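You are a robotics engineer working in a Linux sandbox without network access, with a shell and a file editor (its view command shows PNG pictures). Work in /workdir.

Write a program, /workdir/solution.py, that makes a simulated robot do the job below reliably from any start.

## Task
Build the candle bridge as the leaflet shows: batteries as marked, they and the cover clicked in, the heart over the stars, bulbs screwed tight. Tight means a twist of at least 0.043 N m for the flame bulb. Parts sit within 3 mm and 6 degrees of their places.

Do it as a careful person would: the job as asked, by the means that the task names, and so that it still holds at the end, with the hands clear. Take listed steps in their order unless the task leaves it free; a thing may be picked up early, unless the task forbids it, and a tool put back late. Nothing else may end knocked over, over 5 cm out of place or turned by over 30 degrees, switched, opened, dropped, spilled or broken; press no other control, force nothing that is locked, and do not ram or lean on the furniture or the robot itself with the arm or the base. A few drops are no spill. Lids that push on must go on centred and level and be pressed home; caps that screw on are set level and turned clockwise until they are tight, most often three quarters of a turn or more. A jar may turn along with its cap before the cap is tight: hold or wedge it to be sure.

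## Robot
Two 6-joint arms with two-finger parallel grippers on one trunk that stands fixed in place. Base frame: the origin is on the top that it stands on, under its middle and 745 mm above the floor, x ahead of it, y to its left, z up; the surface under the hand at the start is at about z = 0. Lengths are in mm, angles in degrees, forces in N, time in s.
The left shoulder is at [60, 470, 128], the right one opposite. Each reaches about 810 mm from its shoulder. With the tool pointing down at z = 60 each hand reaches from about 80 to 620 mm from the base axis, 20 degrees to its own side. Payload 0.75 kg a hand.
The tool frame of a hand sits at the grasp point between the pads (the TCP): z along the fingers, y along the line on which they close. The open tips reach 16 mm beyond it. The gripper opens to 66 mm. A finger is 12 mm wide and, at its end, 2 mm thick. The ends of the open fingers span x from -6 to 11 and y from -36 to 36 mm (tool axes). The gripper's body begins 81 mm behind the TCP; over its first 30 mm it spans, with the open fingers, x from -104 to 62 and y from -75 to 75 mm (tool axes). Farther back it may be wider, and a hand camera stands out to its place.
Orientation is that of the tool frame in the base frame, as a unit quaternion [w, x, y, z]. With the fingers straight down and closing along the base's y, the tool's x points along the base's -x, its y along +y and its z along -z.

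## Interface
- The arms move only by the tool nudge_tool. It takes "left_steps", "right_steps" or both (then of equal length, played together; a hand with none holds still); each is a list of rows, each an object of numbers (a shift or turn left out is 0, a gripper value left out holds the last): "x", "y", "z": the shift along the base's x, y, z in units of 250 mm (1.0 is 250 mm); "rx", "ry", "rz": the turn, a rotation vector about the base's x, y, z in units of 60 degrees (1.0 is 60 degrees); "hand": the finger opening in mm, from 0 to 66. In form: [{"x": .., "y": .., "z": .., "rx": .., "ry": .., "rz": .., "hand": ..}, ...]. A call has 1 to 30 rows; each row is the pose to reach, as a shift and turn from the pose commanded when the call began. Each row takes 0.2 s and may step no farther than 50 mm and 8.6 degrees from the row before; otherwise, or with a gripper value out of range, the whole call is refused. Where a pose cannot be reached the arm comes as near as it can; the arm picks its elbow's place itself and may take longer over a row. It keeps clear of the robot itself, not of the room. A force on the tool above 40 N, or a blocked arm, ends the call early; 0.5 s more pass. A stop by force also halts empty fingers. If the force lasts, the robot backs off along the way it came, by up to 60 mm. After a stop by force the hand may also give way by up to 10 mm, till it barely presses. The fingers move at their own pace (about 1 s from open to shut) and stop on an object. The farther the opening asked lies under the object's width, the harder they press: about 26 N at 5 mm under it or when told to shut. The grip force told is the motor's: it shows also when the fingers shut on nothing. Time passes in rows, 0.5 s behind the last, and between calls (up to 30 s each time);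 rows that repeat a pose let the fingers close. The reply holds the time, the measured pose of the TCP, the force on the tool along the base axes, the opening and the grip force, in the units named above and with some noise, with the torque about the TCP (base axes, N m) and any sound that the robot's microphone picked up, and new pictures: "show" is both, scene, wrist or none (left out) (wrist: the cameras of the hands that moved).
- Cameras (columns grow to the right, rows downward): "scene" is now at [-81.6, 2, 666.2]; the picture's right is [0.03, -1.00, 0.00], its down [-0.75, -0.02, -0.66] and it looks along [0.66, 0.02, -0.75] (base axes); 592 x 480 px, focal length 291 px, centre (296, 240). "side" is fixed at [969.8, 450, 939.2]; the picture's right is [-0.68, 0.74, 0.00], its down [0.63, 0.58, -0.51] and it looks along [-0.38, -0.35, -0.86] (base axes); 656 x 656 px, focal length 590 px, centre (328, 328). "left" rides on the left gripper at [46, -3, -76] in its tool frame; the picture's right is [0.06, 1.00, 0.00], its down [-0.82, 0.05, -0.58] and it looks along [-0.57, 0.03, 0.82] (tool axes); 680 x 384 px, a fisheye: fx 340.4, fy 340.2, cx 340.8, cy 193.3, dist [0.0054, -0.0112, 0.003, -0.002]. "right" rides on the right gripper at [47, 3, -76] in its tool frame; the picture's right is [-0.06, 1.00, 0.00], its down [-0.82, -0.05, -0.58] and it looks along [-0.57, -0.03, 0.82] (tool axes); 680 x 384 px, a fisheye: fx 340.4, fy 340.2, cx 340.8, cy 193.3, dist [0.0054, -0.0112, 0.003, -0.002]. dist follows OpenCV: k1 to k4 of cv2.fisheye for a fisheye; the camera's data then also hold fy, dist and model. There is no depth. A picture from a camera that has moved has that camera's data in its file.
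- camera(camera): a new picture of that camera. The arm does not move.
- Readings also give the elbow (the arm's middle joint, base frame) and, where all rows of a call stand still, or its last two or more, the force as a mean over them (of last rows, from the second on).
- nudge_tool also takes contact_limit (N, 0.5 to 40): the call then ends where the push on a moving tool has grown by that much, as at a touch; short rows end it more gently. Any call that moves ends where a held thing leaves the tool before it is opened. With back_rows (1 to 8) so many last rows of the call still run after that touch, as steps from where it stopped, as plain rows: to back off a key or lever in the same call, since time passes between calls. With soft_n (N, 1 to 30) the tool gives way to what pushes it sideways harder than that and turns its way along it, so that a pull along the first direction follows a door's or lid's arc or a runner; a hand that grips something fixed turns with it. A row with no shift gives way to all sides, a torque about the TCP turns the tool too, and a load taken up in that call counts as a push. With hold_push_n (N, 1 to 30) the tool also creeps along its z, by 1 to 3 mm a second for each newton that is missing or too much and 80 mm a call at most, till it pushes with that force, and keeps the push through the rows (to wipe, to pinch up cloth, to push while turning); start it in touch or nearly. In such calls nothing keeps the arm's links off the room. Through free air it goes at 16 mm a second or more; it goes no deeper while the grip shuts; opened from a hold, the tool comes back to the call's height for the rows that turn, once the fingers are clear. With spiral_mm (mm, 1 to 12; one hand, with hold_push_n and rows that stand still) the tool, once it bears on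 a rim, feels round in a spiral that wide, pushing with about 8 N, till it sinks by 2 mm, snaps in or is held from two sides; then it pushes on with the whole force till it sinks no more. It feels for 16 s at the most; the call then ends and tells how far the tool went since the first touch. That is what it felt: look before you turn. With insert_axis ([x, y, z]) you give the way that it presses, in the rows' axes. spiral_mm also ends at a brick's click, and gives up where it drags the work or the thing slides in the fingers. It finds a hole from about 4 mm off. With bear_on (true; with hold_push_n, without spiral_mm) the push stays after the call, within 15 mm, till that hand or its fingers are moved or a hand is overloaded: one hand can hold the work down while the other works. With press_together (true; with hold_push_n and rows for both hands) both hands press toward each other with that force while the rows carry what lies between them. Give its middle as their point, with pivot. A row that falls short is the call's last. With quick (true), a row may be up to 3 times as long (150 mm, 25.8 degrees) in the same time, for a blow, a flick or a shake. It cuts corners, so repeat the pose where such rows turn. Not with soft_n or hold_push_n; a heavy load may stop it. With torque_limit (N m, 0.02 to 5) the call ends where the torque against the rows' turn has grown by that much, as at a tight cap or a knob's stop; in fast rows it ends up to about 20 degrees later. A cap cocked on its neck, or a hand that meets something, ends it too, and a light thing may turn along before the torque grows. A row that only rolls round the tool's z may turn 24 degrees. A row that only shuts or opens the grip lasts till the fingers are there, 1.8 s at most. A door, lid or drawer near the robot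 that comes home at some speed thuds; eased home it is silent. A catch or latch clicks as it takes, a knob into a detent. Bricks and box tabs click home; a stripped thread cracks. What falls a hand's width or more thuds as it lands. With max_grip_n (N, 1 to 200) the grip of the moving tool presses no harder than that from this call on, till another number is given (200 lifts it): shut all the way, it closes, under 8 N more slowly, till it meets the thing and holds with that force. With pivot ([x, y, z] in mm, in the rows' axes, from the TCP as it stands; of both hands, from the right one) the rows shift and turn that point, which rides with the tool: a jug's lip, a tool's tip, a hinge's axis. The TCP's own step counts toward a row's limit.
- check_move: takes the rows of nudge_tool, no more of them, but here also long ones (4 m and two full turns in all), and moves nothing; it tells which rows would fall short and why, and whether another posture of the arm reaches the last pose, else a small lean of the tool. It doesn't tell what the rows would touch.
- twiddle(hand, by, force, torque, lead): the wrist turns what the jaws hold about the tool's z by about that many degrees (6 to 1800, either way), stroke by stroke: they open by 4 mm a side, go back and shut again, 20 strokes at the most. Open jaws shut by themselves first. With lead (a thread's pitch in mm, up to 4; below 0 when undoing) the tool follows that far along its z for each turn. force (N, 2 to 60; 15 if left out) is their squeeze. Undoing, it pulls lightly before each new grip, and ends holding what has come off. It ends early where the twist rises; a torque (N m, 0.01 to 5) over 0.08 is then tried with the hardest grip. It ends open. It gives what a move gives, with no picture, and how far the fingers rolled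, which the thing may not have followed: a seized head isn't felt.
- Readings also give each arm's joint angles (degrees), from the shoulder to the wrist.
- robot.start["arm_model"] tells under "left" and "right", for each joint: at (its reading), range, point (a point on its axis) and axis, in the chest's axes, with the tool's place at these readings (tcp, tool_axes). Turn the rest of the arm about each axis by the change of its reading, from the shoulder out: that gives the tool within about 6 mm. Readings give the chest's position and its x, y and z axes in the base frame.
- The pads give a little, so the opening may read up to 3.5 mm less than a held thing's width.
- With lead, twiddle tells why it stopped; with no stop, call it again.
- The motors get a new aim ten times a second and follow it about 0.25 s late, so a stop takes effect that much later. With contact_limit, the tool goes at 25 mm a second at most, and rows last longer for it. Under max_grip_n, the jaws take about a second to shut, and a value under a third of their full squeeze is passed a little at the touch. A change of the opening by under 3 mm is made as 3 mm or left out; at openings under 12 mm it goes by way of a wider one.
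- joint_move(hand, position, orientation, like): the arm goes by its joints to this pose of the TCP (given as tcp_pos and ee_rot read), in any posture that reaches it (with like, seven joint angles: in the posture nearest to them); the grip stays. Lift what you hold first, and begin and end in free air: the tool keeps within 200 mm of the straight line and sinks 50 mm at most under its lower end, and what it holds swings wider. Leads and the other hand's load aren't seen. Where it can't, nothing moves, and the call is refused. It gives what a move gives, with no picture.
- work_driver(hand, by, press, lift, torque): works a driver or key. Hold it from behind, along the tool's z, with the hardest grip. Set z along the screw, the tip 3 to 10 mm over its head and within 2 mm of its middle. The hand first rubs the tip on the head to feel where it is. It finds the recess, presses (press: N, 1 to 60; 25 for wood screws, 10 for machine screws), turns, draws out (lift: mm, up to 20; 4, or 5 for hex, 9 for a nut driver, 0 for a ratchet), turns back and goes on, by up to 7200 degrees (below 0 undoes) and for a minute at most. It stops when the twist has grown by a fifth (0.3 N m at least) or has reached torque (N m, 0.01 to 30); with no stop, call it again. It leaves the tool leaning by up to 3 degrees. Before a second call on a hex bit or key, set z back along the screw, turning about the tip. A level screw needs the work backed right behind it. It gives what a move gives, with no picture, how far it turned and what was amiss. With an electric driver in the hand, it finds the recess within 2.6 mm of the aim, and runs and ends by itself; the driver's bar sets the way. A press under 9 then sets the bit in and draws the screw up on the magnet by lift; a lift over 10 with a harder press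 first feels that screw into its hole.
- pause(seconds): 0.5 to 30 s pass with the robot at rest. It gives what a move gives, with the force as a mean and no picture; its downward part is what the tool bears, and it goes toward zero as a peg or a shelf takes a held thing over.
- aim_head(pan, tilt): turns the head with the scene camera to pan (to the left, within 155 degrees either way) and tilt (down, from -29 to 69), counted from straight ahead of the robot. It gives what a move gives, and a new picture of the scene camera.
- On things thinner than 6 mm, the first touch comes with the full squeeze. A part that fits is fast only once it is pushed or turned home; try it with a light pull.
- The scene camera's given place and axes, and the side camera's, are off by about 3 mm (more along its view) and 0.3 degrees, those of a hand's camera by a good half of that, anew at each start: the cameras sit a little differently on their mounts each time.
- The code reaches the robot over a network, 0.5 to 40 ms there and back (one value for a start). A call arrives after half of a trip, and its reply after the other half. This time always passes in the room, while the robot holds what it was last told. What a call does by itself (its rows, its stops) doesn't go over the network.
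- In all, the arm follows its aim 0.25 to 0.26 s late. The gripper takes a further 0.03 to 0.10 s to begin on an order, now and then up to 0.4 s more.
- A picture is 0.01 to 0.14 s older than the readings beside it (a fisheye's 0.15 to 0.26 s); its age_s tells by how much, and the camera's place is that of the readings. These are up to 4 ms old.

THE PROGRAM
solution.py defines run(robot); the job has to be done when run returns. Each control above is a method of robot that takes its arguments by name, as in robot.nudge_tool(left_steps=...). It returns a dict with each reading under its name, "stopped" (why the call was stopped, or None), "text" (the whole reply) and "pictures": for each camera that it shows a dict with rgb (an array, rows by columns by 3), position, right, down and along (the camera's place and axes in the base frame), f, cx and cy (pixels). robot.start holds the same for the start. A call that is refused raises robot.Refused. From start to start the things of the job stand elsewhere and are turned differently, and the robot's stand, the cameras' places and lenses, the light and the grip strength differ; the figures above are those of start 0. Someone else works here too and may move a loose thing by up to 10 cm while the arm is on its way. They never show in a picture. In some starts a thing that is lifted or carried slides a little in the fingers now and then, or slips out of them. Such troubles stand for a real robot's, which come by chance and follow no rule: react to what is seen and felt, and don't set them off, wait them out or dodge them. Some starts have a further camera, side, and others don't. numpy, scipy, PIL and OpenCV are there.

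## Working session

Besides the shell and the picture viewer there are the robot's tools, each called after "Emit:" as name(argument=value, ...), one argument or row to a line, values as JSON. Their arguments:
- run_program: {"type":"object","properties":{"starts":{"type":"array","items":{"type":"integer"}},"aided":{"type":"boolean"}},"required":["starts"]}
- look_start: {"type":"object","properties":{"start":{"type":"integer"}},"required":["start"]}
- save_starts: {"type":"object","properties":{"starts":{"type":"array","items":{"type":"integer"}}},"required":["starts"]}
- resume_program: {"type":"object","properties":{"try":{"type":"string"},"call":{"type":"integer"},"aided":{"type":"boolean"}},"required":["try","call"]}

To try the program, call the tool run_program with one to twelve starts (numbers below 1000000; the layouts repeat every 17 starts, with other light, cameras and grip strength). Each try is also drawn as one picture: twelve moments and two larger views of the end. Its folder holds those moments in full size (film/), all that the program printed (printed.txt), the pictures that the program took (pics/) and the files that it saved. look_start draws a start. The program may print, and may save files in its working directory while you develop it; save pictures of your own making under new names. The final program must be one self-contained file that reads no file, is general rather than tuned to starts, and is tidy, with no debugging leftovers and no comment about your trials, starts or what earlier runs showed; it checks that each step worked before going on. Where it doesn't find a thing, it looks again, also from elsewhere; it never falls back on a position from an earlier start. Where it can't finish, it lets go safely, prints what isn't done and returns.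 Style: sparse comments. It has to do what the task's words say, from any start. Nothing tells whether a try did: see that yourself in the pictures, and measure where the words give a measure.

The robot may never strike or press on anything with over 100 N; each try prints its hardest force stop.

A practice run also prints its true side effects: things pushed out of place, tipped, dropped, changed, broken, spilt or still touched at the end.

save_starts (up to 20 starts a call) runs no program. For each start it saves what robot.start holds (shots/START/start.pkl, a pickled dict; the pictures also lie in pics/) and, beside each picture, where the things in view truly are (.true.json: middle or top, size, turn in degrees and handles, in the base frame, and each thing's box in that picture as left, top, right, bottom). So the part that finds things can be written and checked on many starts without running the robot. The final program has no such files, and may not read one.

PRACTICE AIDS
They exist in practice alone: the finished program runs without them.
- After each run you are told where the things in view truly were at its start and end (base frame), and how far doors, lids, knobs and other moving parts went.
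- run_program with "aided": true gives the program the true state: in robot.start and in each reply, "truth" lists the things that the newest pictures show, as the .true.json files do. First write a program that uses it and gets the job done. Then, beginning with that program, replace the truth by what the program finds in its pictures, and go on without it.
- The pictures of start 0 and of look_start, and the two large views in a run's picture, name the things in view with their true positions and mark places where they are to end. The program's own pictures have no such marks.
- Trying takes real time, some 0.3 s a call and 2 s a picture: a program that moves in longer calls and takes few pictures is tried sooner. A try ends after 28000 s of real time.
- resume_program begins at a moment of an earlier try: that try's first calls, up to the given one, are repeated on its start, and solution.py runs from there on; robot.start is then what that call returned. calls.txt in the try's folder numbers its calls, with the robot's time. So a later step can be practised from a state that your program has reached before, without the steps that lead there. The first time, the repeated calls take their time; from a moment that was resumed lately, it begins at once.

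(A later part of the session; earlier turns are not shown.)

```bash
cd /workdir; cat src/20_shapes.py src/30_view.py
```

```text
# ---------------------------------------------------------------- part models

# An edge is sought as a rise, from outside to inside, of one of these mixes of log R, G, B, or as any change.
MIXES = np.array([[1, -1, 0], [.33, .33, .33], [-.33, -.33, -.33], [-.6, 0, .6], [.6, 0, -.6], [-1.2, 1.2, 0],
                  [1, -2, 1], [0, 0, .8], [0, 0, 0]], np.float32)
RED, LIGHT, DARK, BLUE, GOLD, GREEN, GREY, PALE, ANY = range(len(MIXES))


class Shape:
    """Visible edges and occluding convex solids of a rigid thing."""

    def __init__(self):
        self.sharp, self.round, self.solids, self.corners = [], [], [], []

    def solid(self, points):
        self.solids.append(np.unique(ConvexHull(points).equations.round(5), axis=0))
        self.corners.append(np.array(points, float))
        return self

    def box(self, low, high):
        return self.solid([(x, y, z) for x in (low[0], high[0]) for y in (low[1], high[1]) for z in (low[2], high[2])])

    def edge(self, a, b, face, side, kind, crease=None, gap=4.):
        """An edge of the face with normal `face`; `side` is the normal of the face beyond it."""
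        a, b = np.array(a, float), np.array(b, float)
        n = max(2, int(norm(b - a) / gap))
        points = a + (np.arange(n)[:, None] + .7) / (n + .4) * (b - a)
        self._add(points, unit(b - a), face, side, kind, crease)
        return self

    def _add(self, points, along, face, side, kind, crease):
        columns = [np.broadcast_to(v, points.shape) for v in (points, along, face, side)]
        kinds = np.tile([-1 if k is None else k for k in (kind, crease)], (len(points), 1))
        self.sharp.append(np.hstack(columns + [kinds]))

    def outline(self, corners, face, kind, crease=None, gap=4., hole=False, skip=()):
        corners = np.array(corners, float)
        area = np.cross(corners, np.roll(corners, -1, 0)).sum(0) @ face
        for i, (a, b) in enumerate(zip(corners, np.roll(corners, -1, 0))):
            if i not in skip:
                side = unit(np.cross(b - a, face)) * np.sign(area) * (-1 if hole else 1)
                self.edge(a, b, face, side, kind, crease, gap)
        return self

    def circle(self, centre, radius, face, kind, crease=None, hole=False, n=28):
        u = unit(np.cross(face, X if abs(face[0]) < .9 else Y))
        t = np.arange(n)[:, None] * 2 * np.pi / n
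        out = np.cos(t) * u + np.sin(t) * np.cross(face, u)
        self._add(np.array(centre) + radius * out, np.cross(face, out), face, -out if hole else out, kind, crease)
        return self

    def foot(self, centre, radius, axis, kind, n=28):
        """The far rim of a cylinder, seen past its wall."""
        u = unit(np.cross(axis, X if abs(axis[0]) < .9 else Y))
        t = np.arange(n)[:, None] * 2 * np.pi / n
        out = np.cos(t) * u + np.sin(t) * np.cross(axis, u)
        self._add(np.array(centre) + radius * out, np.cross(axis, out), out, -axis, kind, None)
        return self

    def turned(self, origin, axis, profile, kind, gap=3., solid=True):
        """The silhouette of a body of revolution; profile lists (height, radius)."""
        h, r = np.array(profile, float).T
        if kind is not None:
            n = max(2, int((h[-1] - h[0]) / gap))
            s = h[0] + (np.arange(n) + .6) / (n + .2) * (h[-1] - h[0])
            slope = (np.interp(s + .5, h, r) - np.interp(s - .5, h, r))
            self.round.append(np.c_[np.array(origin) + s[:, None] * axis, np.tile(axis, (n, 1)),
                                    np.interp(s, h, r), slope, np.full(n, kind)])
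        if solid:
            u = unit(np.cross(axis, X if abs(axis[0]) < .9 else Y))
            t = np.arange(12)[:, None] * np.pi / 6
            out = np.cos(t) * u + np.sin(t) * np.cross(axis, u)
            few = slice(None, None, max(1, len(h) // 4))
            self.solid(np.vstack([np.array(origin) + a * axis + b * out for a, b in zip(h[few], r[few])]))
        return self

    def block(self, low, high, kind, crease=None, gap=4., solid=True):
        (a, b, c), (d, e, f) = low, high
        top = np.array([(a, b, f), (d, b, f), (d, e, f), (a, e, f)], float)
        self.outline(top, Z, kind, crease, gap)
        for i, normal in enumerate((-Y, X, Y, -X)):
            p, q, down = top[i], top[(i + 1) % 4], Z * (c - f)
            self.outline([p, q, q + down, p + down], normal, kind, gap=gap, skip=(0,))
        return self.box(low, high) if solid else self

    def add(self, other, T=np.eye(4), edges=True):
        R = T[:3, :3]
        for s in other.sharp if edges else ():
            self.sharp.append(np.c_[carry(T, s[:, :3]), (s[:, 3:12].reshape(-1, 3) @ R.T).reshape(-1, 9), s[:, 12:]])
        for s in other.round if edges else ():
            self.round.append(np.c_[carry(T, s[:, :3]), s[:, 3:6] @ R.T, s[:, 6:]])
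        self.solids += [s @ inv(T) for s in other.solids]
        self.corners += [carry(T, c) for c in other.corners]
        return self

    def gap(self, points):
        """How far each point lies outside the solids."""
        return np.min([(points @ planes[:, :3].T + planes[:, 3]).max(-1) for planes in self.solids], axis=0)

    def hides(self, eye, points, spare=1.5, grow=0.):
        ray = points - eye
        end = 1 - spare / np.linalg.norm(ray, axis=1)
        hidden = np.zeros(len(points), bool)
        for planes in self.solids:
            rate = ray @ planes[:, :3].T
            t = -(planes[:, :3] @ eye + planes[:, 3] - grow) / np.where(abs(rate) < 1e-9, 1e-9, rate)
            enter = np.where(rate < 0, t, 0).max(1)
            hidden |= enter < np.minimum(np.where(rate >= 0, t, np.inf).min(1), end)
        return hidden

    def edges(self, eye):
        """Points on visible edges, the outward normals of their planes of sight, and their kinds."""
        found = []
        if self.sharp:
            s = np.vstack(self.sharp)
            p, along, face, side = s[:, 0:3], s[:, 3:6], s[:, 6:9], s[:, 9:12]
            sight = unit(eye - p)
            facing = (side * sight).sum(1)
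            kind = np.where(facing > 0, s[:, 13], s[:, 12])
            kind = np.where((facing > 0) & (facing < .04) & (s[:, 12] != s[:, 13]), -1, kind)
            out = unit(np.cross(sight, along))
            across = np.cross(along, face)
            out *= np.sign((out * across).sum(1) * (across * side).sum(1))[:, None]
            found.append(np.c_[p, out, kind][((face * sight).sum(1) > .08) & (kind >= 0)])
        if self.round:
            s = np.vstack(self.round)
            centre, axis, r, slope = s[:, 0:3], s[:, 3:6], s[:, 6], s[:, 7]
            height = ((eye - centre) * axis).sum(1)
            radial = eye - centre - height[:, None] * axis
            c = (r + slope * height) / (np.linalg.norm(radial, axis=1) + 1e-9)
            for sign in (1, -1):
                out = (c[:, None] * unit(radial)
                       + sign * np.sqrt(np.clip(1 - c * c, 0, 1))[:, None] * np.cross(axis, unit(radial)))
                found.append(np.c_[centre + r[:, None] * out, unit(out - slope[:, None] * axis), s[:, 8]][abs(c) < .97])
        e = np.vstack(found)
        e = e[~self.hides(eye, e[:, :3], grow=-.4)]
        return e[:, :3], e[:, 3:6], e[:, 6].astype(int)


def rectangle(x, length, width, z):
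    return [(x + a * length / 2, b * width / 2, z) for a, b in ((-1, -1), (1, -1), (1, 1), (-1, 1))]


PLINTH_TOP, SEAT_Z, SEATS = 42., 21., (-61., 0., 61.)
POSTS, STEPS, POST_TALL, TENON = (-120., -60., 0., 60., 120.), (34., 69., 104., 69., 34.), 70.5, 18.5
TRAY_Z, TRAY_LONG, TRAY_WIDE, TRAY_RIM = 4., 340., 250., 14.
FLAME = [(10, 6), (13, 7.6), (17, 9.5), (22, 9.7), (27, 9.4), (33, 7.65), (39, 5.8), (45, 3.25), (50, .95)]


def plinth_shape(bay=True, mortises=True):
    """Origin under its middle, x toward the cells' plus ends; the stars face -y."""
    s = Shape().block((-168, -38, 0), (168, 38, PLINTH_TOP), RED, LIGHT, 6, solid=False)
    for low, high in (((-168, -38), (168, -28.2)), ((-168, 28.2), (168, 38)),
                      ((-168, -38), (-92.2, 38)), ((92.2, -38), (168, 38))):
        s.box((*low, 0), (*high, PLINTH_TOP))
    for x in (-135, 135) if mortises else ():
        s.outline(rectangle(x, 31, 19, PLINTH_TOP), Z, LIGHT, LIGHT, 3, hole=True)
    if bay:
        s.outline(rectangle(0, 184.4, 56.4, PLINTH_TOP), Z, RED, LIGHT, 4, hole=True)
        for x in SEATS:
            s.outline(rectangle(x - 6.2, 32.6, 20.4, 8.2), Z, BLUE, BLUE, 4, skip=(1, 3))
            s.edge((x + 10.1, -9, 8.2), (x + 10.1, 9, 8.2), Z, X, BLUE, BLUE, 3)
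        for x in (-91.5, -30.5, 30.5, 91.5):
            s.box((x - 5.5, -9, 8), (x + 5.5, 9, 27))
    return s


def ring_shape():
    s = Shape().turned((0, 0, 0), Z, [(0, 18), (12, 18)], GOLD, solid=False).foot((0, 0, 0), 18, Z, GOLD)
    s.circle((0, 0, 12), 18.05, Z, GOLD, LIGHT, n=36).circle((0, 0, 12), 15.75, Z, ANY, ANY, hole=True, n=32)
    s.circle((0, 0, 3.1), 7.3, Z, ANY, ANY, hole=True, n=20)
    for k in range(12):
        s.solid(carry(turn(Z * 30 * k), [(r, g * r * .27, z) for r in (15.5, 17.4) for g in (-1, 1) for z in (0, 12)]))
    return s


def sleeve_shape():
    s = Shape().turned((0, 0, 0), Z, [(0, 10.9), (65, 10.9)], PALE).foot((0, 0, 0), 10.9, Z, PALE, 24)
    return s.circle((0, 0, 65), 10.9, Z, PALE, LIGHT).circle((0, 0, 65), 7.3, Z, LIGHT, LIGHT, hole=True)


def bulb_shape():
    """Origin under its screw base."""
    return Shape().turned((0, 0, 0), Z, FLAME, GOLD, gap=1.2)


def cell_shape():
    """Origin in its middle, x toward the white plus end."""
    s = Shape().turned((0, 0, 0), X, [(-23.5, 13), (10, 13)], BLUE, gap=2., solid=False)
    s.turned((0, 0, 0), X, [(12, 13), (22, 13)], LIGHT, gap=2., solid=False)
    s.foot((-24.5, 0, 0), 12.5, X, BLUE).foot((11, 0, 0), 13, -X, BLUE).foot((22.8, 0, 0), 12.5, -X, LIGHT)
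    return s.turned((0, 0, 0), X, [(-24.5, 13), (22.8, 13)], None)


def cover_shape():
    """Origin under the middle of its plate."""
    return Shape().block((-95, -30, 0), (95, 30, 3), GREY).block((-17.5, -5.2, 3), (17.5, 5.2, 16.5), ANY, ANY, 2.5)


def post_shape(stem=True):
    s = Shape().turned((0, 0, 0), Z, [(0, 6.5), (POST_TALL, 6.5)], None)
    if stem:
        s.turned((0, 0, 0), Z, [(1, 6.5), (58, 6.5)], ANY, solid=False).foot((0, 0, 0), 6.5, Z, DARK, 12)
        s.turned((0, 0, 0), Z, [(60, 6.5), (69.5, 6.5)], ANY, solid=False).foot((0, 0, 59.2), 6.5, Z, GOLD, 14)
    return s.circle((0, 0, POST_TALL), 4.7, Z, LIGHT, LIGHT, hole=True, n=16)


def arch_shape(posts=True):
    """Origin between the shoulders of its tenons; the heart faces -y."""
    s = Shape()
    half = [(0, 68), (115, 0), (155, 0), (155, 34), (90, 34), (90, 69), (30, 69), (30, 104)]
    profile = half + [(-x, z) for x, z in half[:0:-1]]
    for y in (-12, 12):
        s.outline([(x, y, z) for x, z in profile], Y * np.sign(y), ANY, ANY, gap=5)
    for (x, long), z in zip(((-122.5, 65), (-60, 60), (0, 60), (60, 60), (122.5, 65)), STEPS):
        s.outline(rectangle(x, long, 24, z), Z, ANY, gap=5, skip=(3,) if x > 0 else (1,) if x < 0 else ())
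    for sign in (-1, 1):
        for piece in ([(0, 68), (30, 50.3), (30, 104), (0, 104)], [(30, 50.3), (90, 14.8), (90, 69), (30, 69)],
                      [(90, 14.8), (115, 0), (155, 0), (155, 34), (90, 34)]):
            s.solid([(sign * x, y, z) for x, z in piece for y in (-12, 12)])
    for x, z in zip(POSTS, STEPS) if posts else ():
        s.add(post_shape(), at(x, 0, z))
    return s


def tray_shape():
    s = Shape()
    for axis, along, a, b in ((X, Y, TRAY_LONG / 2, TRAY_WIDE / 2), (Y, X, TRAY_WIDE / 2, TRAY_LONG / 2)):
        for out in (axis, -axis):
            ends = [out * a + along * (b - 20) * k for k in (-1, 1)]
            wall = unit(out - .35 * Z)
            s.edge(ends[0] + Z * TRAY_RIM, ends[1] + Z * TRAY_RIM, Z, wall, GREEN, gap=6)
            s.edge(ends[0] - 5 * out, ends[1] - 5 * out, wall, -Z, GREEN, gap=6)
            s.solid([end - out * k + Z * z for end in ends for k, z in ((6, 0), (9, 0), (1, TRAY_RIM), (5, TRAY_RIM))])
    return s


def leaflet_shape():
    """Origin in the middle of the sheet's foot, which faces x."""
    sheet = [(0, -210, 0), (0, 210, 0), (-148, 210, 257), (-148, -210, 257)]
    s = Shape().outline(sheet, unit(np.array([257., 0, 148])), PALE, gap=10)
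    s.outline(sheet, -unit(np.array([257., 0, 148])), PALE, gap=10)
    s.outline(rectangle(-95, 188, 420, 1), Z, BLUE, BLUE, gap=8, skip=(1,))
    return s.solid(np.vstack([sheet, np.array(sheet) - (2, 0, 0)]))


def finger_shape(opening):
    """The fingers in the tool frame."""
    s = Shape()
    rows = [(17.5, -3, 8, -.1, 3.3), (-20, -18, 14, 3.5, 25.8), (-38, -29, 20, 3.6, 27), (-50, -34, 30, 4.5, 28),
            (-70, -37, 30, 6, 28)]
    for sign in (-1, 1):
        for pair in zip(rows, rows[1:]):
            s.solid([(x, sign * (opening / 2 + y), z) for z, *xy in pair for x in xy[:2] for y in xy[2:]])
    return s


def fingertip_shape(opening):
    s = Shape()
    for sign in (-1, 1):
        a, b, c, d, e = (np.array([(-2.37, .43, 17.12), (7.51, .43, 17.12), (-15.54, 4.05, -20), (7.51, 3.18, 17.12),
                                   (13.41, 25.31, -20)]) + Y * opening / 2) * (1, sign, 1)
        s.edge(a, b, -sign * Y, Z, DARK, gap=1.).edge(a, c, -sign * Y, -X, DARK, gap=2.)
        s.edge(d, e, X, sign * Y, DARK, gap=2.)
    return s

# ---------------------------------------------------------------- pictures and fitting

class View:
    """A picture with the pose of its camera and whatever blocks its sight."""

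    def __init__(self, picture):
        self.rgb = picture['rgb'].astype(np.float32)
        u, _, v = np.linalg.svd(np.c_[picture['right'], picture['down'], picture['along']])
        self.pose = at(*picture['position'])
        self.pose[:3, :3] = u @ v
        self.f = np.array([picture['f'], picture.get('fy', picture['f'])])
        self.centre = np.array([picture['cx'], picture['cy']]) - .5
        self.dist = picture.get('dist')
        self.log = np.log(cv2.GaussianBlur(self.rgb, (0, 0), .8) + 12)
        self.blocker = Shape()
        self.doubt = np.zeros((6, 0))
        self._slopes = {}

    def _bend(self, t):
        return t * (1 + t * t * np.polyval(self.dist[::-1], t * t))

    def pixels(self, q):
        if self.dist is None:
            return q[..., :2] / np.maximum(q[..., 2:], 1e-3) * self.f + self.centre
        r = np.hypot(q[..., 0], q[..., 1]) + 1e-9
        t = np.minimum(np.arctan2(r, q[..., 2]), 1.5)
        return q[..., :2] * (self._bend(t) / r)[..., None] * self.f + self.centre

    def project(self, points):
        return self.pixels(carry(inv(self.pose), points))

    def mm_per_px(self, q):
        return np.linalg.norm(q, axis=-1) / self.f[0]

    def rays(self, uv):
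        m = (np.asarray(uv, float) - self.centre) / self.f
        r = np.linalg.norm(m, axis=-1, keepdims=True) + 1e-9
        t = np.arctan(r) if self.dist is None else r
        for _ in range(0 if self.dist is None else 4):
            t = t + r - self._bend(t)
        return np.concatenate([m / r * np.sin(t), np.cos(t)], -1) @ self.pose[:3, :3].T

    def on_level(self, uv, z):
        d = self.rays(uv)
        return pos(self.pose) + d * (z - self.pose[2, 3]) / np.minimum(d[..., 2:], -.02)

    def inside(self, uv, rim=4):
        h, w = self.rgb.shape[:2]
        ok = (uv[..., 0] > rim) & (uv[..., 0] < w - 1 - rim) & (uv[..., 1] > rim) & (uv[..., 1] < h - 1 - rim)
        return ok if self.dist is None else ok & (np.linalg.norm(uv - self.centre, axis=-1) < 355)

    def clear(self, q):
        """Which points (camera frame) the picture can show."""
        return self.inside(self.pixels(q)) & ~self.blocker.hides(np.zeros(3), q, spare=0, grow=1.2)

    def slopes(self, blur):
        if blur not in self._slopes:
            smooth = cv2.GaussianBlur(self.log, (0, 0), blur)
            self._slopes[blur] = [np.gradient(smooth, axis=a) * 2.5 * np.hypot(blur, 1.3) for a in (1, 0)]
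        return self._slopes[blur]

    def sample(self, image, uv):
        uv = uv.astype(np.float32)
        return cv2.remap(image, uv[..., 0], uv[..., 1], cv2.INTER_LINEAR, borderMode=cv2.BORDER_REPLICATE)


class Fit:
    """Fits a shape to a view. The columns of `slack` are the one-sigma twists that its pose may take."""

    def __init__(self, view, shape, pose, slack, camera=True, search=True):
        self.view, self.shape, self.prior = view, shape, pose
        self.doubt = view.doubt if camera else np.zeros((6, 0))
        self.k = self.doubt.shape[1]
        self.slack = slack
        self.basis = np.c_[-lever(pos(pose) - pos(view.pose)) @ self.doubt, slack]
        self.z = np.zeros(self.basis.shape[1])
        self.information = np.zeros((len(self.z),) * 2)
        self.seen = self.matched = 0
        self.scatter = np.inf
        best = None
        for z in self._starts() if search else [self.z]:
            self.z = z
            for reach in (7, 5, 3.5, 2.5, 2.5):
                self._refine(reach)
            merit = self.matched - .4 * self.seen - self.z @ self.z
            if best is None or merit > best[0]:
                best = merit, self.z, self.information, self.seen, self.matched, self.scatter
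        _, self.z, self.information, self.seen, self.matched, self.scatter = best
        self.camera, self.pose = self._poses(self.z)
        self.share = self.matched / max(self.seen, 1)

    def _poses(self, z):
        return (twisted(self.view.pose, self.doubt @ z[:self.k]), twisted(self.prior, self.slack @ z[self.k:]))

    def _edges(self, z, everywhere=False):
        camera, pose = self._poses(z)
        T = inv(camera) @ pose
        p, out, kind = self.shape.edges(pos(inv(T)))
        q, out = carry(T, p), out @ T[:3, :3].T
        keep = self.view.inside(self.view.pixels(q), -30) if everywhere else self.view.clear(q)
        q, out, kind = q[keep], out[keep], kind[keep]
        R = camera[:3, :3]
        arm = (q - pos(T)) @ R.T
        basis = np.c_[-lever(pos(pose) - pos(camera)) @ self.doubt, self.slack]
        moves = basis[None, :3] + np.cross(basis[3:].T[None] * RAD, arm[:, None]).transpose(0, 2, 1)
        return q, out, kind, np.einsum('ji,njk->nik', R, moves)

    def _starts(self):
        """Promising poses from a random search over the prior, narrowed in rounds."""
        view, rng = self.view, np.random.default_rng(0)
        q, out, kind, moves = self._edges(self.z, everywhere=True)
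        if len(q) < 6:
            return [self.z]
        pick = rng.permutation(len(q))[:220]
        q, out, kind, moves = q[pick], out[pick], kind[pick], moves[pick]
        uv, mix = view.pixels(q), MIXES[np.where(kind == ANY, LIGHT, kind)]
        normal = unit(view.pixels(q + .2 * out) - uv)
        grid = np.stack(np.meshgrid(np.arange(0, view.rgb.shape[1], 4.), np.arange(0, view.rgb.shape[0], 4.)), -1)
        rays = view.rays(grid.reshape(-1, 2)) @ view.pose[:3, :3]
        usable = view.clear(rays * np.median(np.linalg.norm(q, axis=1))).reshape(grid.shape[:2]).astype(np.float32)
        sensitivity = (view.pixels(q[:, None] + .02 * moves.transpose(0, 2, 1)) - uv[:, None]) / .02
        gain, axes = np.linalg.eigh(np.einsum('nia,nja->ij', sensitivity, sensitivity) / len(q))
        gain = np.sqrt(np.maximum(gain, 1e-9))
        if gain.max() < 1.5:
            return [self.z]

        def score(zs, blur):
            p = view.pixels(q + np.einsum('nik,sk->sni', moves, zs))
            gx, gy = (np.einsum('snc,nc->sn', view.sample(g, p), mix) for g in view.slopes(blur))
            rise = -(gx * normal[:, 0] + gy * normal[:, 1])
            rise = np.where(kind == ANY, abs(rise), rise)
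            rise = np.clip((rise - .6 * abs(gx * normal[:, 1] - gy * normal[:, 0])) / .3, 0, 1)
            ok = view.sample(usable, p / 4) * view.inside(p)
            return (rise * ok + .25 * (1 - ok)).mean(1) - .004 * (zs * zs).sum(1)

        live = gain > .7
        zs = (rng.normal(size=(int(np.clip(60 * gain.max(), 300, 3000)), len(gain))) * 1.3 * live) @ axes.T
        starts = zs[:0]
        for blur, step in ((5., 7.), (5., 5.), (3., 3.5), (3., 2.5), (1.5, 2.), (1.5, 0.)):
            if blur > gain.max() and step:
                continue
            order = np.argsort(-score(zs, blur))
            starts = []
            for z in zs[order[:400]]:
                if len(starts) < 12 and all(norm((z - s) @ axes * gain) > 3 + step for s in starts):
                    starts.append(z)
            noise = rng.normal(size=(70 * len(starts), len(gain))) * np.minimum(step / gain, .8) * live
            zs = np.vstack([starts, np.repeat(starts, 70, 0) + noise @ axes.T])
        return starts[:3]

    def _offsets(self, q, out, kind, reach):
        """How far out (px) the picture's edge lies from each model point, and how sure that is."""
        view = self.view
        t = np.arange(-reach - 4, reach + 4.1, .5)
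        uv = view.pixels(q[:, None] + out[:, None] * (view.mm_per_px(q)[:, None] * t)[..., None])
        slope = -gaussian_filter1d(view.sample(view.log, uv), 1.5, axis=1, order=1) * 8
        rise = np.where(kind[:, None] == ANY, .5 * np.linalg.norm(slope, axis=2),
                        np.einsum('ntc,nc->nt', slope, MIXES[kind]))
        peak = (rise[:, 8:-8] >= rise[:, 7:-9]) & (rise[:, 8:-8] >= rise[:, 9:-7])
        merit = np.minimum(rise[:, 8:-8], .5) * peak * np.exp(-.5 * (t[8:-8] / reach) ** 2)
        rows, i = np.arange(len(q)), merit.argmax(1) + 8
        strength = np.where(merit.max(1) > 0, rise[rows, i], 0)

        # The edge lies where the colour changes fastest between the colours on its two sides.
        colour = view.sample(view.rgb, uv)
        change = unit(colour[rows, i + 5] - colour[rows, i - 5])
        steep = gaussian_filter1d(np.einsum('ntc,nc->nt', colour, change), 2., order=1)
        i = i - 3 + steep[rows[:, None], i[:, None] + np.arange(-3, 4)].argmax(1)
        a, b, c = steep[rows, i - 1], steep[rows, i], steep[rows, i + 1]
        offset = t[i] + .25 * np.clip((a - c) / np.minimum(a - 2 * b + c, -1e-6), -1, 1)
        return offset, np.clip((strength - .05) / .1, 0, 1)

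    def _refine(self, reach):
        q, out, kind, moves = self._edges(self.z)
        self.seen, self.matched = len(q), 0
        if len(q) < 4:
            return
        offset, sure = self._offsets(q, out, kind, reach)
        J = np.einsum('ni,nik->nk', out, moves) / self.view.mm_per_px(q)[:, None]
        step, spread = np.zeros(len(self.z)), reach / 4
        for _ in range(6):
            miss = offset - J @ step
            weight = sure / (1 + (miss / spread) ** 2) ** 2 / (1.5 * spread) ** 2
            self.information = J.T @ (weight[:, None] * J)
            step = np.linalg.solve(self.information + np.eye(len(step)), J.T @ (weight * offset) - self.z)
        self.z = self.z + step
        miss = abs(offset - J @ step)
        good = (sure > .3) & (miss < 1.2)
        self.matched = int(good.sum())
        self.scatter = float(np.sqrt(np.mean(miss[good] ** 2))) if good.any() else np.inf

    def good(self, share=.55, count=20):
        return self.share >= share and self.matched >= count


def slack(shift=0., rise=0., tilt=0., spin=0.):
    """Twists for a thing that stands on a level surface."""
    return np.diag([shift, shift, rise, tilt, tilt, spin])
```

```bash
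cd /workdir; cat src/35_find.py src/45_bench.py dev/devlib.py dev/x1.py dev/logger.py dev/lg.py dev/build.sh dev/tools.py; cat runs/006_start0/notes.txt | head -120
```

```text
# ---------------------------------------------------------------- finding things by colour

def coloured(log, name):
    """Which pixels (log R, G, B) have a thing's colour."""
    warm, yellow, light = log[..., 0] - log[..., 1], log[..., 1] - log[..., 2], log.mean(-1)
    return {'red': (warm > .48) & (yellow < .62 * warm),
            'green': (warm < .01) & (yellow > .08) & (yellow < .5),
            'blue': (warm < .04) & (yellow < -.04),
            'gold': (yellow > .6) & (warm < .8 * yellow),
            'grey': (abs(warm - .07) < .08) & (abs(yellow - .08) < .11) & (light > 3.7) & (light < 4.7),
            'pale': (abs(warm - .07) < .09) & (yellow < .28) & (yellow > .03),
            'white': (abs(warm - .07) < .09) & (yellow < .28) & (yellow > .03) & (light > 4.6)}[name]


def scan(view, colour, level, long, wide, yaws, xs=(230, 720), ys=(-620, 620), cell=4.):
    """The pose at which a level rectangle best covers a colour, and how well it does."""
    x, y = np.meshgrid(np.arange(*xs, cell), np.arange(*ys, cell))
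    uv = view.project(np.stack([x, y, 0 * x + level], -1))
    mask = (coloured(view.sample(view.log, uv), colour) & view.inside(uv)).astype(np.float32)
    r = int(np.hypot(long, wide) / 2 / cell) + 6
    grid = np.stack(np.meshgrid(*[np.arange(-r, r + 1) * cell] * 2), -1)
    best = -np.inf, None
    for yaw in yaws:
        out = (abs(grid @ turn(Z * yaw)[:2, :2]) - (long / 2, wide / 2)).max(-1)
        kernel = ((out < 0) - .7 * ((out >= 0) & (out < 20))) / (out < 0).sum()
        score = cv2.filter2D(mask, -1, kernel.astype(np.float32), borderType=cv2.BORDER_CONSTANT)
        i = np.unravel_index(score.argmax(), score.shape)
        if score[i] > best[0]:
            best = score[i], flat(x[i], y[i], 0, yaw)
    return best[1], best[0]
# ---------------------------------------------------------------- the bench: what is where, and how to get there

class Thing:
    def __init__(self, kind, shape, pose, doubt=6.):
        self.kind, self.shape, self.pose, self.doubt = kind, shape, pose, doubt


class Bench:
    def __init__(self, robot):
        self.robot = robot
        self.left, self.right = Arm(robot, 'left'), Arm(robot, 'right')
        self.things = []

    def add(self, kind, shape, pose, doubt=6.):
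        self.things.append(Thing(kind, shape, pose, doubt))
        return self.things[-1]

    def obstacles(self, skip=()):
        room = Shape().box((-2000, -2000, -50), (2000, 2000, 0))
        for thing in self.things:
            if thing not in skip and thing is not self.left.held and thing is not self.right.held:
                room.add(thing.shape, thing.pose, edges=False)
        return room

    def clearance(self, arm, poses, skip=(), opening=None, load=True):
        hulls = [arm.hull(T, opening, load) for T in poses]
        points, radii = np.array([h[0] for h in hulls]), hulls[0][1]
        return (self.obstacles(skip).gap(points) - radii).min(1)

    def route(self, arm, goal, margin=22.):
        """Corner poses of a clear way to the goal: straight, or else up, across and down."""
        start = arm.pose
        ends = self.clearance(arm, [start, goal])
        best = -np.inf, None
        for height in (None, *np.arange(max(start[2, 3], goal[2, 3]), 400, 25)):
            tops = [] if height is None else [arm.within(shifted(T, Z * (height - T[2, 3]))) for T in (start, goal)]
            corners = [start, *tops, goal]
            poses = [T for a, b in zip(corners, corners[1:]) for T in line(a, b, 40)]
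            rolls = np.array([arm.joints_for(T)[[3, 5]] for T in [start, *poses]])
            if abs(np.diff(rolls, axis=0)).max() > 60 or not all(arm.reaches(T, -4) for T in poses):
                continue
            near = [np.array([norm(pos(T) - pos(end)) for T in poses]) for end in (start, goal)]
            need = np.minimum(np.minimum(ends[0] - 1 + .15 * near[0], ends[1] - 1 + .15 * near[1]), margin)
            spare = (self.clearance(arm, poses) - need).min()
            if spare > best[0]:
                best = spare, corners[1:]
            if spare >= 0:
                break
        if best[0] < -margin / 2:
            raise Trouble(f'no clear way for the {arm.side} arm')
        return best[1]

    def travel(self, arm, goal, hand=None):
        if hand is not None and abs(hand - arm.opening) > 1.5:
            arm.fingers(hand)
        arm.go(*self.route(arm, goal), step=45.)

    def park(self, arm):
        self.travel(arm, at(310, arm.base[1, 3] * 1.08, 300) @ downward(0))

    def head_view(self):
        return View(self.robot.camera(camera='scene')['pictures']['scene'])

    def sight(self, arm, thing, shape=None, view=None, give=None, share=.5, count=25):
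        """Fits a thing in the arm's picture and updates its pose and the arm's calibration."""
        view = view or arm.look()
        shape = shape or thing.shape
        fit = Fit(view, shape, thing.pose, slack(thing.doubt, .2, .05, thing.doubt / 3) if give is None else give)
        if not fit.good(share, count):
            return None
        thing.pose = arm.learn(fit) if fit.k else fit.pose
        thing.doubt = 3.
        return fit
import pickle, time
np.set_printoptions(precision=1, suppress=True, linewidth=200)
_LOG = open('notes.txt', 'w')
def say(*a):
    print(*a, file=_LOG); _LOG.flush()
def state(arm, tag=''):
    r = arm.reply; T = arm.pose
    say(tag, arm.side, 'at', pos(T), 'F', np.array(r.get(arm.side + '_mean force', r[arm.side + '_wrist_force'])), 'tq', r[arm.side + '_torque'], 'open', arm.opening, r[arm.side + '_gripper_force'], r['stopped'], [l for l in r['text'].split('\n') if 'sound' in l.lower() or 'click' in l.lower()])
def truth(robot, name=None):
    r = robot.camera(camera='side' if 'side' in robot.start['pictures'] else 'scene')
    return [(t['name'], t['centre'], t['yaw'], t['tilt']) for t in r.get('truth', []) if name is None or name in t['name']]
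_nfit = [0]
_fit_init = Fit.__init__
def _logged_fit(self, view, shape, pose, slack, camera=True, search=True):
    _fit_init(self, view, shape, pose, slack, camera, search)
    _nfit[0] += 1
    im = (255 * (view.rgb[:, :, ::-1] / 255.) ** .75).astype(np.uint8); im = cv2.resize(im, None, fx=2, fy=2, interpolation=cv2.INTER_CUBIC)
    q, out, kind, _ = self._edges(self.z)
    if len(q) >= 4:
        off, sure = self._offsets(q, out, kind, 2.5)
        for u, ok in zip(view.pixels(q), (sure > .3) & (abs(off) < 1.2)):
            cv2.circle(im, tuple(int(v) for v in np.round(((u + .5) * 2 - .5) * 8)), 8, (0, 255, 0) if ok else (0, 0, 255), -1, cv2.LINE_AA, 3)
    import sys
    who = sys._getframe(1).f_code.co_name + '<' + sys._getframe(2).f_code.co_name
    text = '%d %s %d/%d' % (_nfit[0], who, self.matched, self.seen)
    cv2.putText(im, text, (5, im.shape[0] - 10), 0, .8, (255, 255, 255), 2)
    cv2.imwrite('fit%03d.jpg' % _nfit[0], im, [1, 85])
    say('   fit', text, 'sc %.2f' % self.scatter, 'moved', twist_between(pose, self.pose), 'cam', twist_between(view.pose, self.camera))
Fit.__init__ = _logged_fit
def survey(b):
    for arm in (b.left, b.right):
        arm.go(arm.within(shifted(arm.pose, Z * (330 - arm.pose[2, 3]))))
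        arm.go(at(310, arm.base[1, 3] * 1.08, 300) @ downward(0), step=45.)
        arm.find_fingertips()
    v = b.head_view()
    def find(shape, colour, level, l, w, yaws, off=np.eye(4), **k):
        T, sc = scan(v, colour, level, l, w, yaws, **k)
        return Fit(v, shape, T @ off, slack(10, 0, 0, 3)).pose
    b.plinth = b.add('plinth', plinth_shape(), find(plinth_shape(), 'red', 30, 336, 90, range(0, 180, 4)))
    b.ltray = b.add('tray', tray_shape(), find(tray_shape(), 'green', 8, 340, 250, range(-44, 46, 3), ys=(100, 700)))
    b.rtray = b.add('tray', tray_shape(), find(tray_shape(), 'green', 8, 340, 250, range(-44, 46, 3), ys=(-700, 0)))
    b.leaflet = b.add('leaflet', leaflet_shape(), find(leaflet_shape(), 'pale', 0, 188, 420, range(-20, 21, 2), at(94, 0, 0), xs=(0, 330), ys=(-420, 420)))
    L, R = b.ltray.pose, b.rtray.pose
    b.cells = [b.add('cell', cell_shape(), R @ flat(x, 74, 17, 90)) for x in (-25, 45, 115)]
    b.cover = b.add('cover', cover_shape(), R @ at(0, -10, 8))
    b.arch = b.add('arch', arch_shape(), R @ flat(0, -86.5, 22.5, 180))
    b.rings, b.sleeves, b.bulbs = ([b.add(k, s(), L @ at(64 * i, y, 4)) for i in range(-2, 3)] for k, s, y in (('ring', ring_shape, -75), ('sleeve', sleeve_shape, 0), ('bulb', bulb_shape, 75)))
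def run(robot):
    robot = _Logged(robot); b = Bench(robot); survey(b); arm = b.right; P = b.plinth
    say(truth(robot, 'plinth'))
    def handle(pose, tilt): return pose @ at(-72, 33.1, 41) @ downward(0, tilt) @ at(-2.5, 0, 0)
    tilt = next(t for t in range(0, 50, 3) if arm.reaches(shifted(handle(P.pose, t), Z * 60), 8)); say('tilt', tilt)
    for h in (90, 30):
        b.travel(arm, arm.within(shifted(handle(P.pose, tilt), Z * h))); b.sight(arm, P); state(arm, 'look'); say('errors', arm.errors, 'plinth', pos(P.pose), yaw_of(P.pose))
    T = shifted(handle(P.pose, tilt), Z * 30)
    for k, d in enumerate(([0, 0, 0], [1, 0, 0], [0, 1, 0], [-1, -1, 0], [.5, 0, 1], [0, -.5, -1], [3, 3, 0], [0, 0, 0])):
        G = shifted(T, d)
        for i in range(3):
            arm.settle(G, .15, tries=1); say('settle', k, i, twist_between(G, arm.pose).round(2))
    a = arm.pose; arm.take(robot.pause(seconds=5)); say('creep', twist_between(a, arm.pose).round(2))
    b.sight(arm, P); arm.fingers(30); arm.settle(shifted(handle(P.pose, tilt), Z * 30))
    G = handle(P.pose, tilt); arm.glide(G, step=10); state(arm, 'down'); say(twist_between(G, arm.pose)); arm.slacken(); say(twist_between(G, arm.pose))
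    arm.fingers(0); state(arm, 'gripped'); say(twist_between(G, arm.pose)); arm.look()
    edge = carry(b.rtray.pose, (0, 125, 0))[1]; front = b.leaflet.pose[0, 3]
    start = P.pose; y0 = yaw_of(start)
    def depth(a): return 168 * abs(np.sin(a * RAD)) + 38 * abs(np.cos(a * RAD))
    x1 = front + 15 + depth(90 - 22); gap0 = start[1, 3] - depth(y0) - edge
    for s in np.linspace(0, 1, 8)[1:]:
        yaw = y0 + s * (22 - y0); W = flat(start[0, 3] + s * (x1 - start[0, 3]), edge + gap0 + s * (12 - gap0) + depth(yaw), 0, yaw)
        G = handle(W, tilt); arm.glide(G, step=10); state(arm, 'drag'); say('  want', pos(W), yaw, 'miss', twist_between(G, arm.pose), 'q', arm.q - arm.joints_for(G), truth(robot, 'plinth'))
        arm.load += (arm.joints_for(G) - arm.q) * .7
    arm.slacken(); state(arm, 'slack'); arm.fingers(30); state(arm, 'open'); arm.go(shifted(arm.pose, Z * 50)); say(truth(robot, 'plinth'))
    b.park(arm)

import pickle as _pk, time as _tm
class _Logged:
    def __init__(s, robot):
        s._r = robot; s.start = robot.start; s.Refused = robot.Refused; s._f = open('log.pkl', 'wb'); s.n = 0
        _pk.dump(('start', {}, robot.start), s._f)
    def note(s, tag, **k):
        _pk.dump(('note:' + tag, k, None), s._f); s._f.flush()
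    def __getattr__(s, name):
        fn = getattr(s._r, name)
        def call(**k):
            rep = fn(**k); s.n += 1
            _pk.dump((name, k, rep), s._f); s._f.flush()
            return rep
        return call
import pickle
def readlog(d):
    out=[]
    with open(d+'/log.pkl','rb') as f:
        while True:
            try: out.append(pickle.load(f))
            except Exception: return out
#!/bin/bash
# build.sh            -> final solution;  build.sh exp.py -> library + logger + experiment
cd /workdir
out=solution.py; : > $out
for f in src/*.py; do cat $f >> $out; printf '\n\n' >> $out; done
if [ -n "$1" ]; then cat dev/logger.py dev/devlib.py $1 >> $out; else python3 - <<'P'
s=open('/workdir/solution.py').read().rstrip('\n')+'\n'; open('/workdir/solution.py','w').write(s)
P
fi
python3 -m py_compile $out && echo built
import sys,glob,pickle,json,time
sys.path.insert(0,'/workdir/dev')
from lg import readlog
for _f in sorted(glob.glob('/workdir/src/*.py')): exec(compile(open(_f).read(),_f,'exec'))
np.set_printoptions(precision=2,suppress=True,linewidth=220)
COL=[(0,0,255),(255,255,255),(255,0,255),(255,128,0),(0,255,255),(0,255,0),(255,255,0),(200,255,200),(128,128,255)]
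def draw(view,items,s=1,gamma=.75,text=None,block=False):
    im=(255*(view.rgb[:,:,::-1]/255.)**gamma).astype(np.uint8)
    if block:
        g=np.stack(np.meshgrid(np.arange(im.shape[1]*1.),np.arange(im.shape[0]*1.)),-1)[::2,::2]
        m=view.clear(view.rays(g.reshape(-1,2))@view.pose[:3,:3]*200).reshape(g.shape[:2]).astype(np.uint8)
        cs,_=cv2.findContours(m,cv2.RETR_LIST,cv2.CHAIN_APPROX_NONE); cv2.drawContours(im,[c*2 for c in cs],-1,(0,255,0),1)
    if s!=1: im=cv2.resize(im,None,fx=s,fy=s,interpolation=cv2.INTER_CUBIC)
    for it in items:
        if isinstance(it,Fit): shape,T=it.shape,inv(it.camera)@it.pose
        else: shape,T=it[0],inv(view.pose)@it[1]
        p,o,k=shape.edges(pos(inv(T))); q=carry(T,p); ok=view.clear(q)
        for u,kk in zip(view.pixels(q[ok]),k[ok]): cv2.circle(im,tuple(int(v) for v in np.round(((u+.5)*s-.5)*8)),8,(0,255,0) if isinstance(it,Fit) else COL[kk],-1,cv2.LINE_AA,3)
    if text: cv2.putText(im,text,(3,14),0,.5,(0,0,0),3); cv2.putText(im,text,(3,14),0,.5,(255,255,255),1)
    return im
def sheet(ims,cols,name='/workdir/tmp/a.png'):
    H=max(i.shape[0] for i in ims);W=max(i.shape[1] for i in ims)
    ims=[cv2.copyMakeBorder(i,0,H-i.shape[0],0,W-i.shape[1],0) for i in ims]
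    while len(ims)%cols: ims.append(ims[0]*0)
    cv2.imwrite(name,np.vstack([np.hstack(ims[i:i+cols]) for i in range(0,len(ims),cols)]))
def rect_im(view,T,xr,yr,s=4,gamma=.7):
    x,y=np.meshgrid(np.arange(xr[0],xr[1],1/s),np.arange(yr[1],yr[0],-1/s))
    uv=view.project(carry(T,np.stack([x,y,0*x],-1))).astype(np.float32)
    im=np.clip(cv2.remap(view.rgb[:,:,::-1].copy(),uv[...,0],uv[...,1],cv2.INTER_CUBIC),0,255); im=(255*(im/255.)**gamma).astype(np.uint8)
    st=5 if s>=6 else 10
    for v in range(int(np.ceil(xr[0]/st)*st),int(xr[1]),st):
        a=int((v-xr[0])*s); cv2.line(im,(a,0),(a,6),(0,255,0))
        if v%(2*st)==0: cv2.putText(im,str(v),(a-8,18),0,.35,(0,255,0))
    for v in range(int(np.ceil(yr[0]/st)*st),int(yr[1]),st):
        a=int((yr[1]-v)*s); cv2.line(im,(0,a),(6,a),(0,255,0)); cv2.putText(im,str(v),(8,a+3),0,.35,(0,255,0))
    return im

from scipy.spatial import cKDTree
def refine(make,theta,obs,sigma=3.,iters=6,reach0=5,verbose=True):
    """obs: list of (view, pose, slack, camera, extra); make(theta, extra)->Shape"""
    theta=np.array(theta,float); t0=theta.copy(); sigma=np.broadcast_to(sigma,theta.shape); fits=[None]*len(obs)
    for it in range(iters):
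        H=np.diag(1/sigma**2); g=-(theta-t0)/sigma**2; reach=max(2.5,reach0-it); tot=[0,0]
        for i,(v,pose,sl,cam,extra) in enumerate(obs):
            sh=make(theta,extra)
            if fits[i] is None: fits[i]=Fit(v,sh,pose,sl,cam)
            f=fits[i]; f.shape=sh; f._refine(reach); f._refine(reach); f.camera,f.pose=f._poses(f.z)
            q,out,kind,moves=f._edges(f.z)
            if len(q)<8: continue
            off,sure=f._offsets(q,out,kind,reach); mm=v.mm_per_px(q); tot[0]+=f.matched; tot[1]+=f.seen
            Jz=np.einsum('ni,nik->nk',out,moves)/mm[:,None]; T=inv(f.camera)@f.pose; Jt=[]
            for j in range(len(theta)):
                t=theta.copy(); t[j]+=.01; p=carry(T,make(t,extra).edges(pos(inv(T)))[0]); d,k=cKDTree(p).query(q)
                Jt.append(np.where(d<.05,((p[k]-q)*out).sum(1),0)/.01/mm)
            Jt=np.array(Jt).T; sp=reach/4; w=sure/(1+(off/sp)**2)**2/(1.5*sp)**2
            A=Jz.T@(w[:,None]*Jz)+np.eye(Jz.shape[1]); B=Jz.T@(w[:,None]*Jt); gz=Jz.T@(w*off)-f.z
            H+=Jt.T@(w[:,None]*Jt)-B.T@np.linalg.solve(A,B); g+=Jt.T@(w*off)-B.T@np.linalg.solve(A,gz)
        theta+=np.linalg.solve(H,g)*1.3
        if verbose: print(it,theta,tot)
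    print('sd',np.sqrt(np.diag(np.linalg.inv(H))))
    return theta,fits
   fit 1 find_fingertips<survey 93/98 sc 0.29 moved [0. 0. 0. 0. 0. 0.] cam [-0.9 -1.7  3.6 -0.  -0.   0.1]
   fit 2 find_fingertips<survey 97/98 sc 0.23 moved [0. 0. 0. 0. 0. 0.] cam [-2.4  0.2 -1.1 -0.   0.   0.1]
   fit 3 find<survey 362/423 sc 0.37 moved [ 4.7 -1.9  0.   0.   0.   2.2] cam [ 0.  0.  0.  0. -0. -0.]
   fit 4 find<survey 113/120 sc 0.15 moved [-1.5 -2.8  0.   0.   0.  -1. ] cam [ 0.  0.  0.  0. -0. -0.]
   fit 5 find<survey 130/170 sc 0.27 moved [-3.5  2.2  0.   0.   0.  -0.4] cam [ 0.  0.  0.  0. -0. -0.]
   fit 6 find<survey 92/94 sc 0.25 moved [0.1 2.3 0.  0.  0.  0.5] cam [ 0.  0.  0.  0. -0. -0.]
[('candle plinth', [472.0, 70.0, 21.0], 94.0, 0)]
tilt 18
   fit 7 sight<run 251/263 sc 0.22 moved [ 0.8  3.6  0.  -0.  -0.  -0.8] cam [ 0.9 -0.1  1.5  2.3  1.5  0.7]
look right at [441.5   0.1 132. ] F [-13.6 -14.6  -3.8] tq [0.02, -0.16, -0.03] open 66.0 0.0 None []
errors [-0.7 -0.2  0.   2.9 -0.2 -1.  -2.4  0.2 -1.1 -0.  -0.   0.1 -0.  -0.1 -0.   0.1  0.   0. ] plinth [471.6  73.8   0.2] 93.34948307150216
   fit 8 sight<run 259/280 sc 0.29 moved [ 0.   0.3  0.  -0.   0.   0.1] cam [ 0.3 -0.3 -0.8  0.  -0.  -0.1]
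look right at [444.3   1.   69.2] F [1.6 0.8 3.7] tq [-0.14, 0.23, 0.04] open 66.0 0.0 None []
errors [-0.7 -0.2  0.1  2.8 -0.3 -1.  -2.4  0.2 -1.1 -0.  -0.   0.1 -0.1 -0.2 -0.3  0.1  0.   0. ] plinth [471.7  74.    0.3] 93.42505142689348
settle 0 0 [-1.8  0.6 -3.6 -0.4 -0.  -0. ]
settle 0 1 [ 1.3 -2.1  1.   0.1 -0.3 -0.1]
settle 0 2 [-1.7  0.9  0.3 -0.   0.3 -0.2]
settle 1 0 [ 0.7 -0.3  0.3 -0.1  0.2 -0.1]
settle 1 1 [ 0.3  0.2 -2.5  0.   0.   0.3]
settle 1 2 [-0.   0.9  1.3 -0.1  0.  -0.1]
settle 2 0 [-1.1  0.3  0.8  0.1 -0.1  0.3]
settle 2 1 [ 0.2 -0.1  1.8  0.2 -0.1 -0.4]
settle 2 2 [ 0.3  0.4 -0.1  0.1 -0.2  0.1]
settle 3 0 [ 0.3  0.3 -1.7 -0.2  0.1  0.3]
settle 3 1 [-0.9 -0.5  1.5  0.2 -0.1 -0.4]
settle 3 2 [ 0.2 -1.1 -2.3 -0.3  0.4  0.1]
settle 4 0 [ 1.   0.6  3.5  0.2 -0.1 -0.2]
settle 4 1 [ 0.1  0.1 -0.3  0.1  0.  -0.2]
settle 4 2 [ 0.5  0.2 -1.  -0.  -0.   0.4]
settle 5 0 [-1.9  0.4 -4.7 -0.4 -0.   0. ]
settle 5 1 [ 1.6 -0.2  5.6  0.2 -0.4  0.3]
settle 5 2 [-1.1 -1.2 -5.4 -0.   0.5 -0.7]
settle 6 0 [ 1.5  0.9  6.3  0.2 -0.4  0.4]
settle 6 1 [-1.   1.5 -0.6  0.1 -0.   0.2]
settle 6 2 [-0.3 -1.8 -3.9 -0.4  0.5 -0.5]
settle 7 0 [-1.8  1.3  1.8  0.2 -0.3  0.5]
settle 7 1 [ 3.  -1.9  0.9  0.1 -0.1 -0.5]
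settle 7 2 [-1.6  0.8 -3.  -0.5  0.4  0.1]
creep [-0.2  0.  -0.8  0.1  0.1  0. ]
   fit 9 sight<run 253/277 sc 0.31 moved [ 0.1 -0.   0.  -0.  -0.  -0.1] cam [ 0.1 -0.  -0.3 -0.   0.   0.1]
down right at [444.8   3.7  47.2] F [1.  1.2 4.2] tq [-0.21, 0.17, 0.06] open 30.0 0.1 None []
[ 2.1  1.1  5.1  0.3 -0.2 -0.1]
[ 2.5  1.9  8.   0.5 -0.2  0.1]
gripped right at [443.3   5.1  50.2] F [-2.  -1.3 -0.7] tq [0.07, 0.07, -0.02] open 9.9 26.2 None []
[ 0.6  2.5  8.2  0.4 -0.1  0.3]
drag right at [432.7   4.6  50.1] F [14.6 14.4  0.6] tq [-0.24, 0.37, 0.54] open 10.5 25.9 None []
  want [469.3  71.9   0. ] 83.15880494075111 miss [ 4.6 -2.1  8.3  0.6 -1.6  2.4] q [-0.5 -0.9  0.3  0.  -0.4 -3.1] [('candle plinth', [468.0, 67.0, 21.0], 90.0, 0)]
drag right at [422.1   8.   50.5] F [12.9 11.4  3.6] tq [-0.34, 0.31, 0.57] open 12.6 26.1 None []
  want [467.   68.7   0. ] 72.96567078395925 miss [ 7.2 -3.9  8.8  0.1 -1.6  0.8] q [-0.5 -0.9  0.1 -0.9 -0.2 -1.2] [('candle plinth', [462.0, 67.0, 23.0], 87.0, 3)]
drag right at [412.2  10.5  50.5] F [9.6 5.3 6.4] tq [-0.07, 0.15, 0.58] open 15.3 25.7 None []
  want [464.6  60.2   0. ] 62.772536627167405 miss [ 8.9 -2.9  8.7  0.3 -1.1 -0.3] q [-0.7 -0.5 -0.6 -0.7  0.2 -0.2] [('candle plinth', [456.0, 67.0, 25.0], 84.0, 6)]
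drag right at [397.   13.4  50.4] F [11.2  8.9  9.4] tq [-0.45, 0.21, 0.79] open 16.8 25.6 None []
  want [462.2  46.4   0. ] 52.579402470375555 miss [ 3.4  2.2  8.6  0.4 -1.6  1.6] q [ 0.  -0.5 -0.5 -0.7 -0.2 -1.4] [('candle plinth', [445.0, 67.0, 26.0], 80.0, 8)]
drag right at [380.   14.6  50. ] F [11.3 13.2 10.1] tq [-0.38, 0.23, 0.77] open 18.6 26.2 None []
  want [459.8  27.6   0. ] 42.386268313583706 miss [-6.   9.5  8.2  0.8 -0.5  1.6] q [ 0.9 -0.3 -1.   0.3  0.2 -0.8] [('candle plinth', [434.0, 63.0, 26.0], 74.0, 9)]
drag right at [369.9   3.5  48.3] F [ 6.2  9.6 10.8] tq [0.37, 0.01, 0.81] open 20.1 26.2 None []
  want [457.4   4.4   0. ] 32.19313415679186 miss [-11.    8.1   6.5   0.5   0.    0.7] q [ 1.4 -0.5 -0.3  0.2  0.5  0.6] [('candle plinth', [430.0, 45.0, 26.0], 66.0, 8)]
drag right at [372.8 -10.2  46.6] F [ 5.4 10.4 10.8] tq [0.37, -0.07, 0.85] open 20.7 25.2 None []
  want [455.  -22.6   0. ] 22.0 miss [-5.3  7.8  4.8  1.  -0.4  0.5] q [ 0.9 -0.2 -0.4  0.  -0.3  0.5] [('candle plinth', [439.0, 22.0, 25.0], 57.0, 7)]
slack right at [363.5  -2.7  51.2] F [-5.6 -7.7 -0.2] tq [0.35, 0.03, 0.37] open 13.2 25.2 None []
open right at [371.8  -6.5  52.6] F [-4.8 -7.4 -2.3] tq [0.19, -0.01, 0.03] open 30.0 0.2 None []
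[('candle plinth', [439.0, 7.0, 21.0], 37.0, 0)]
```

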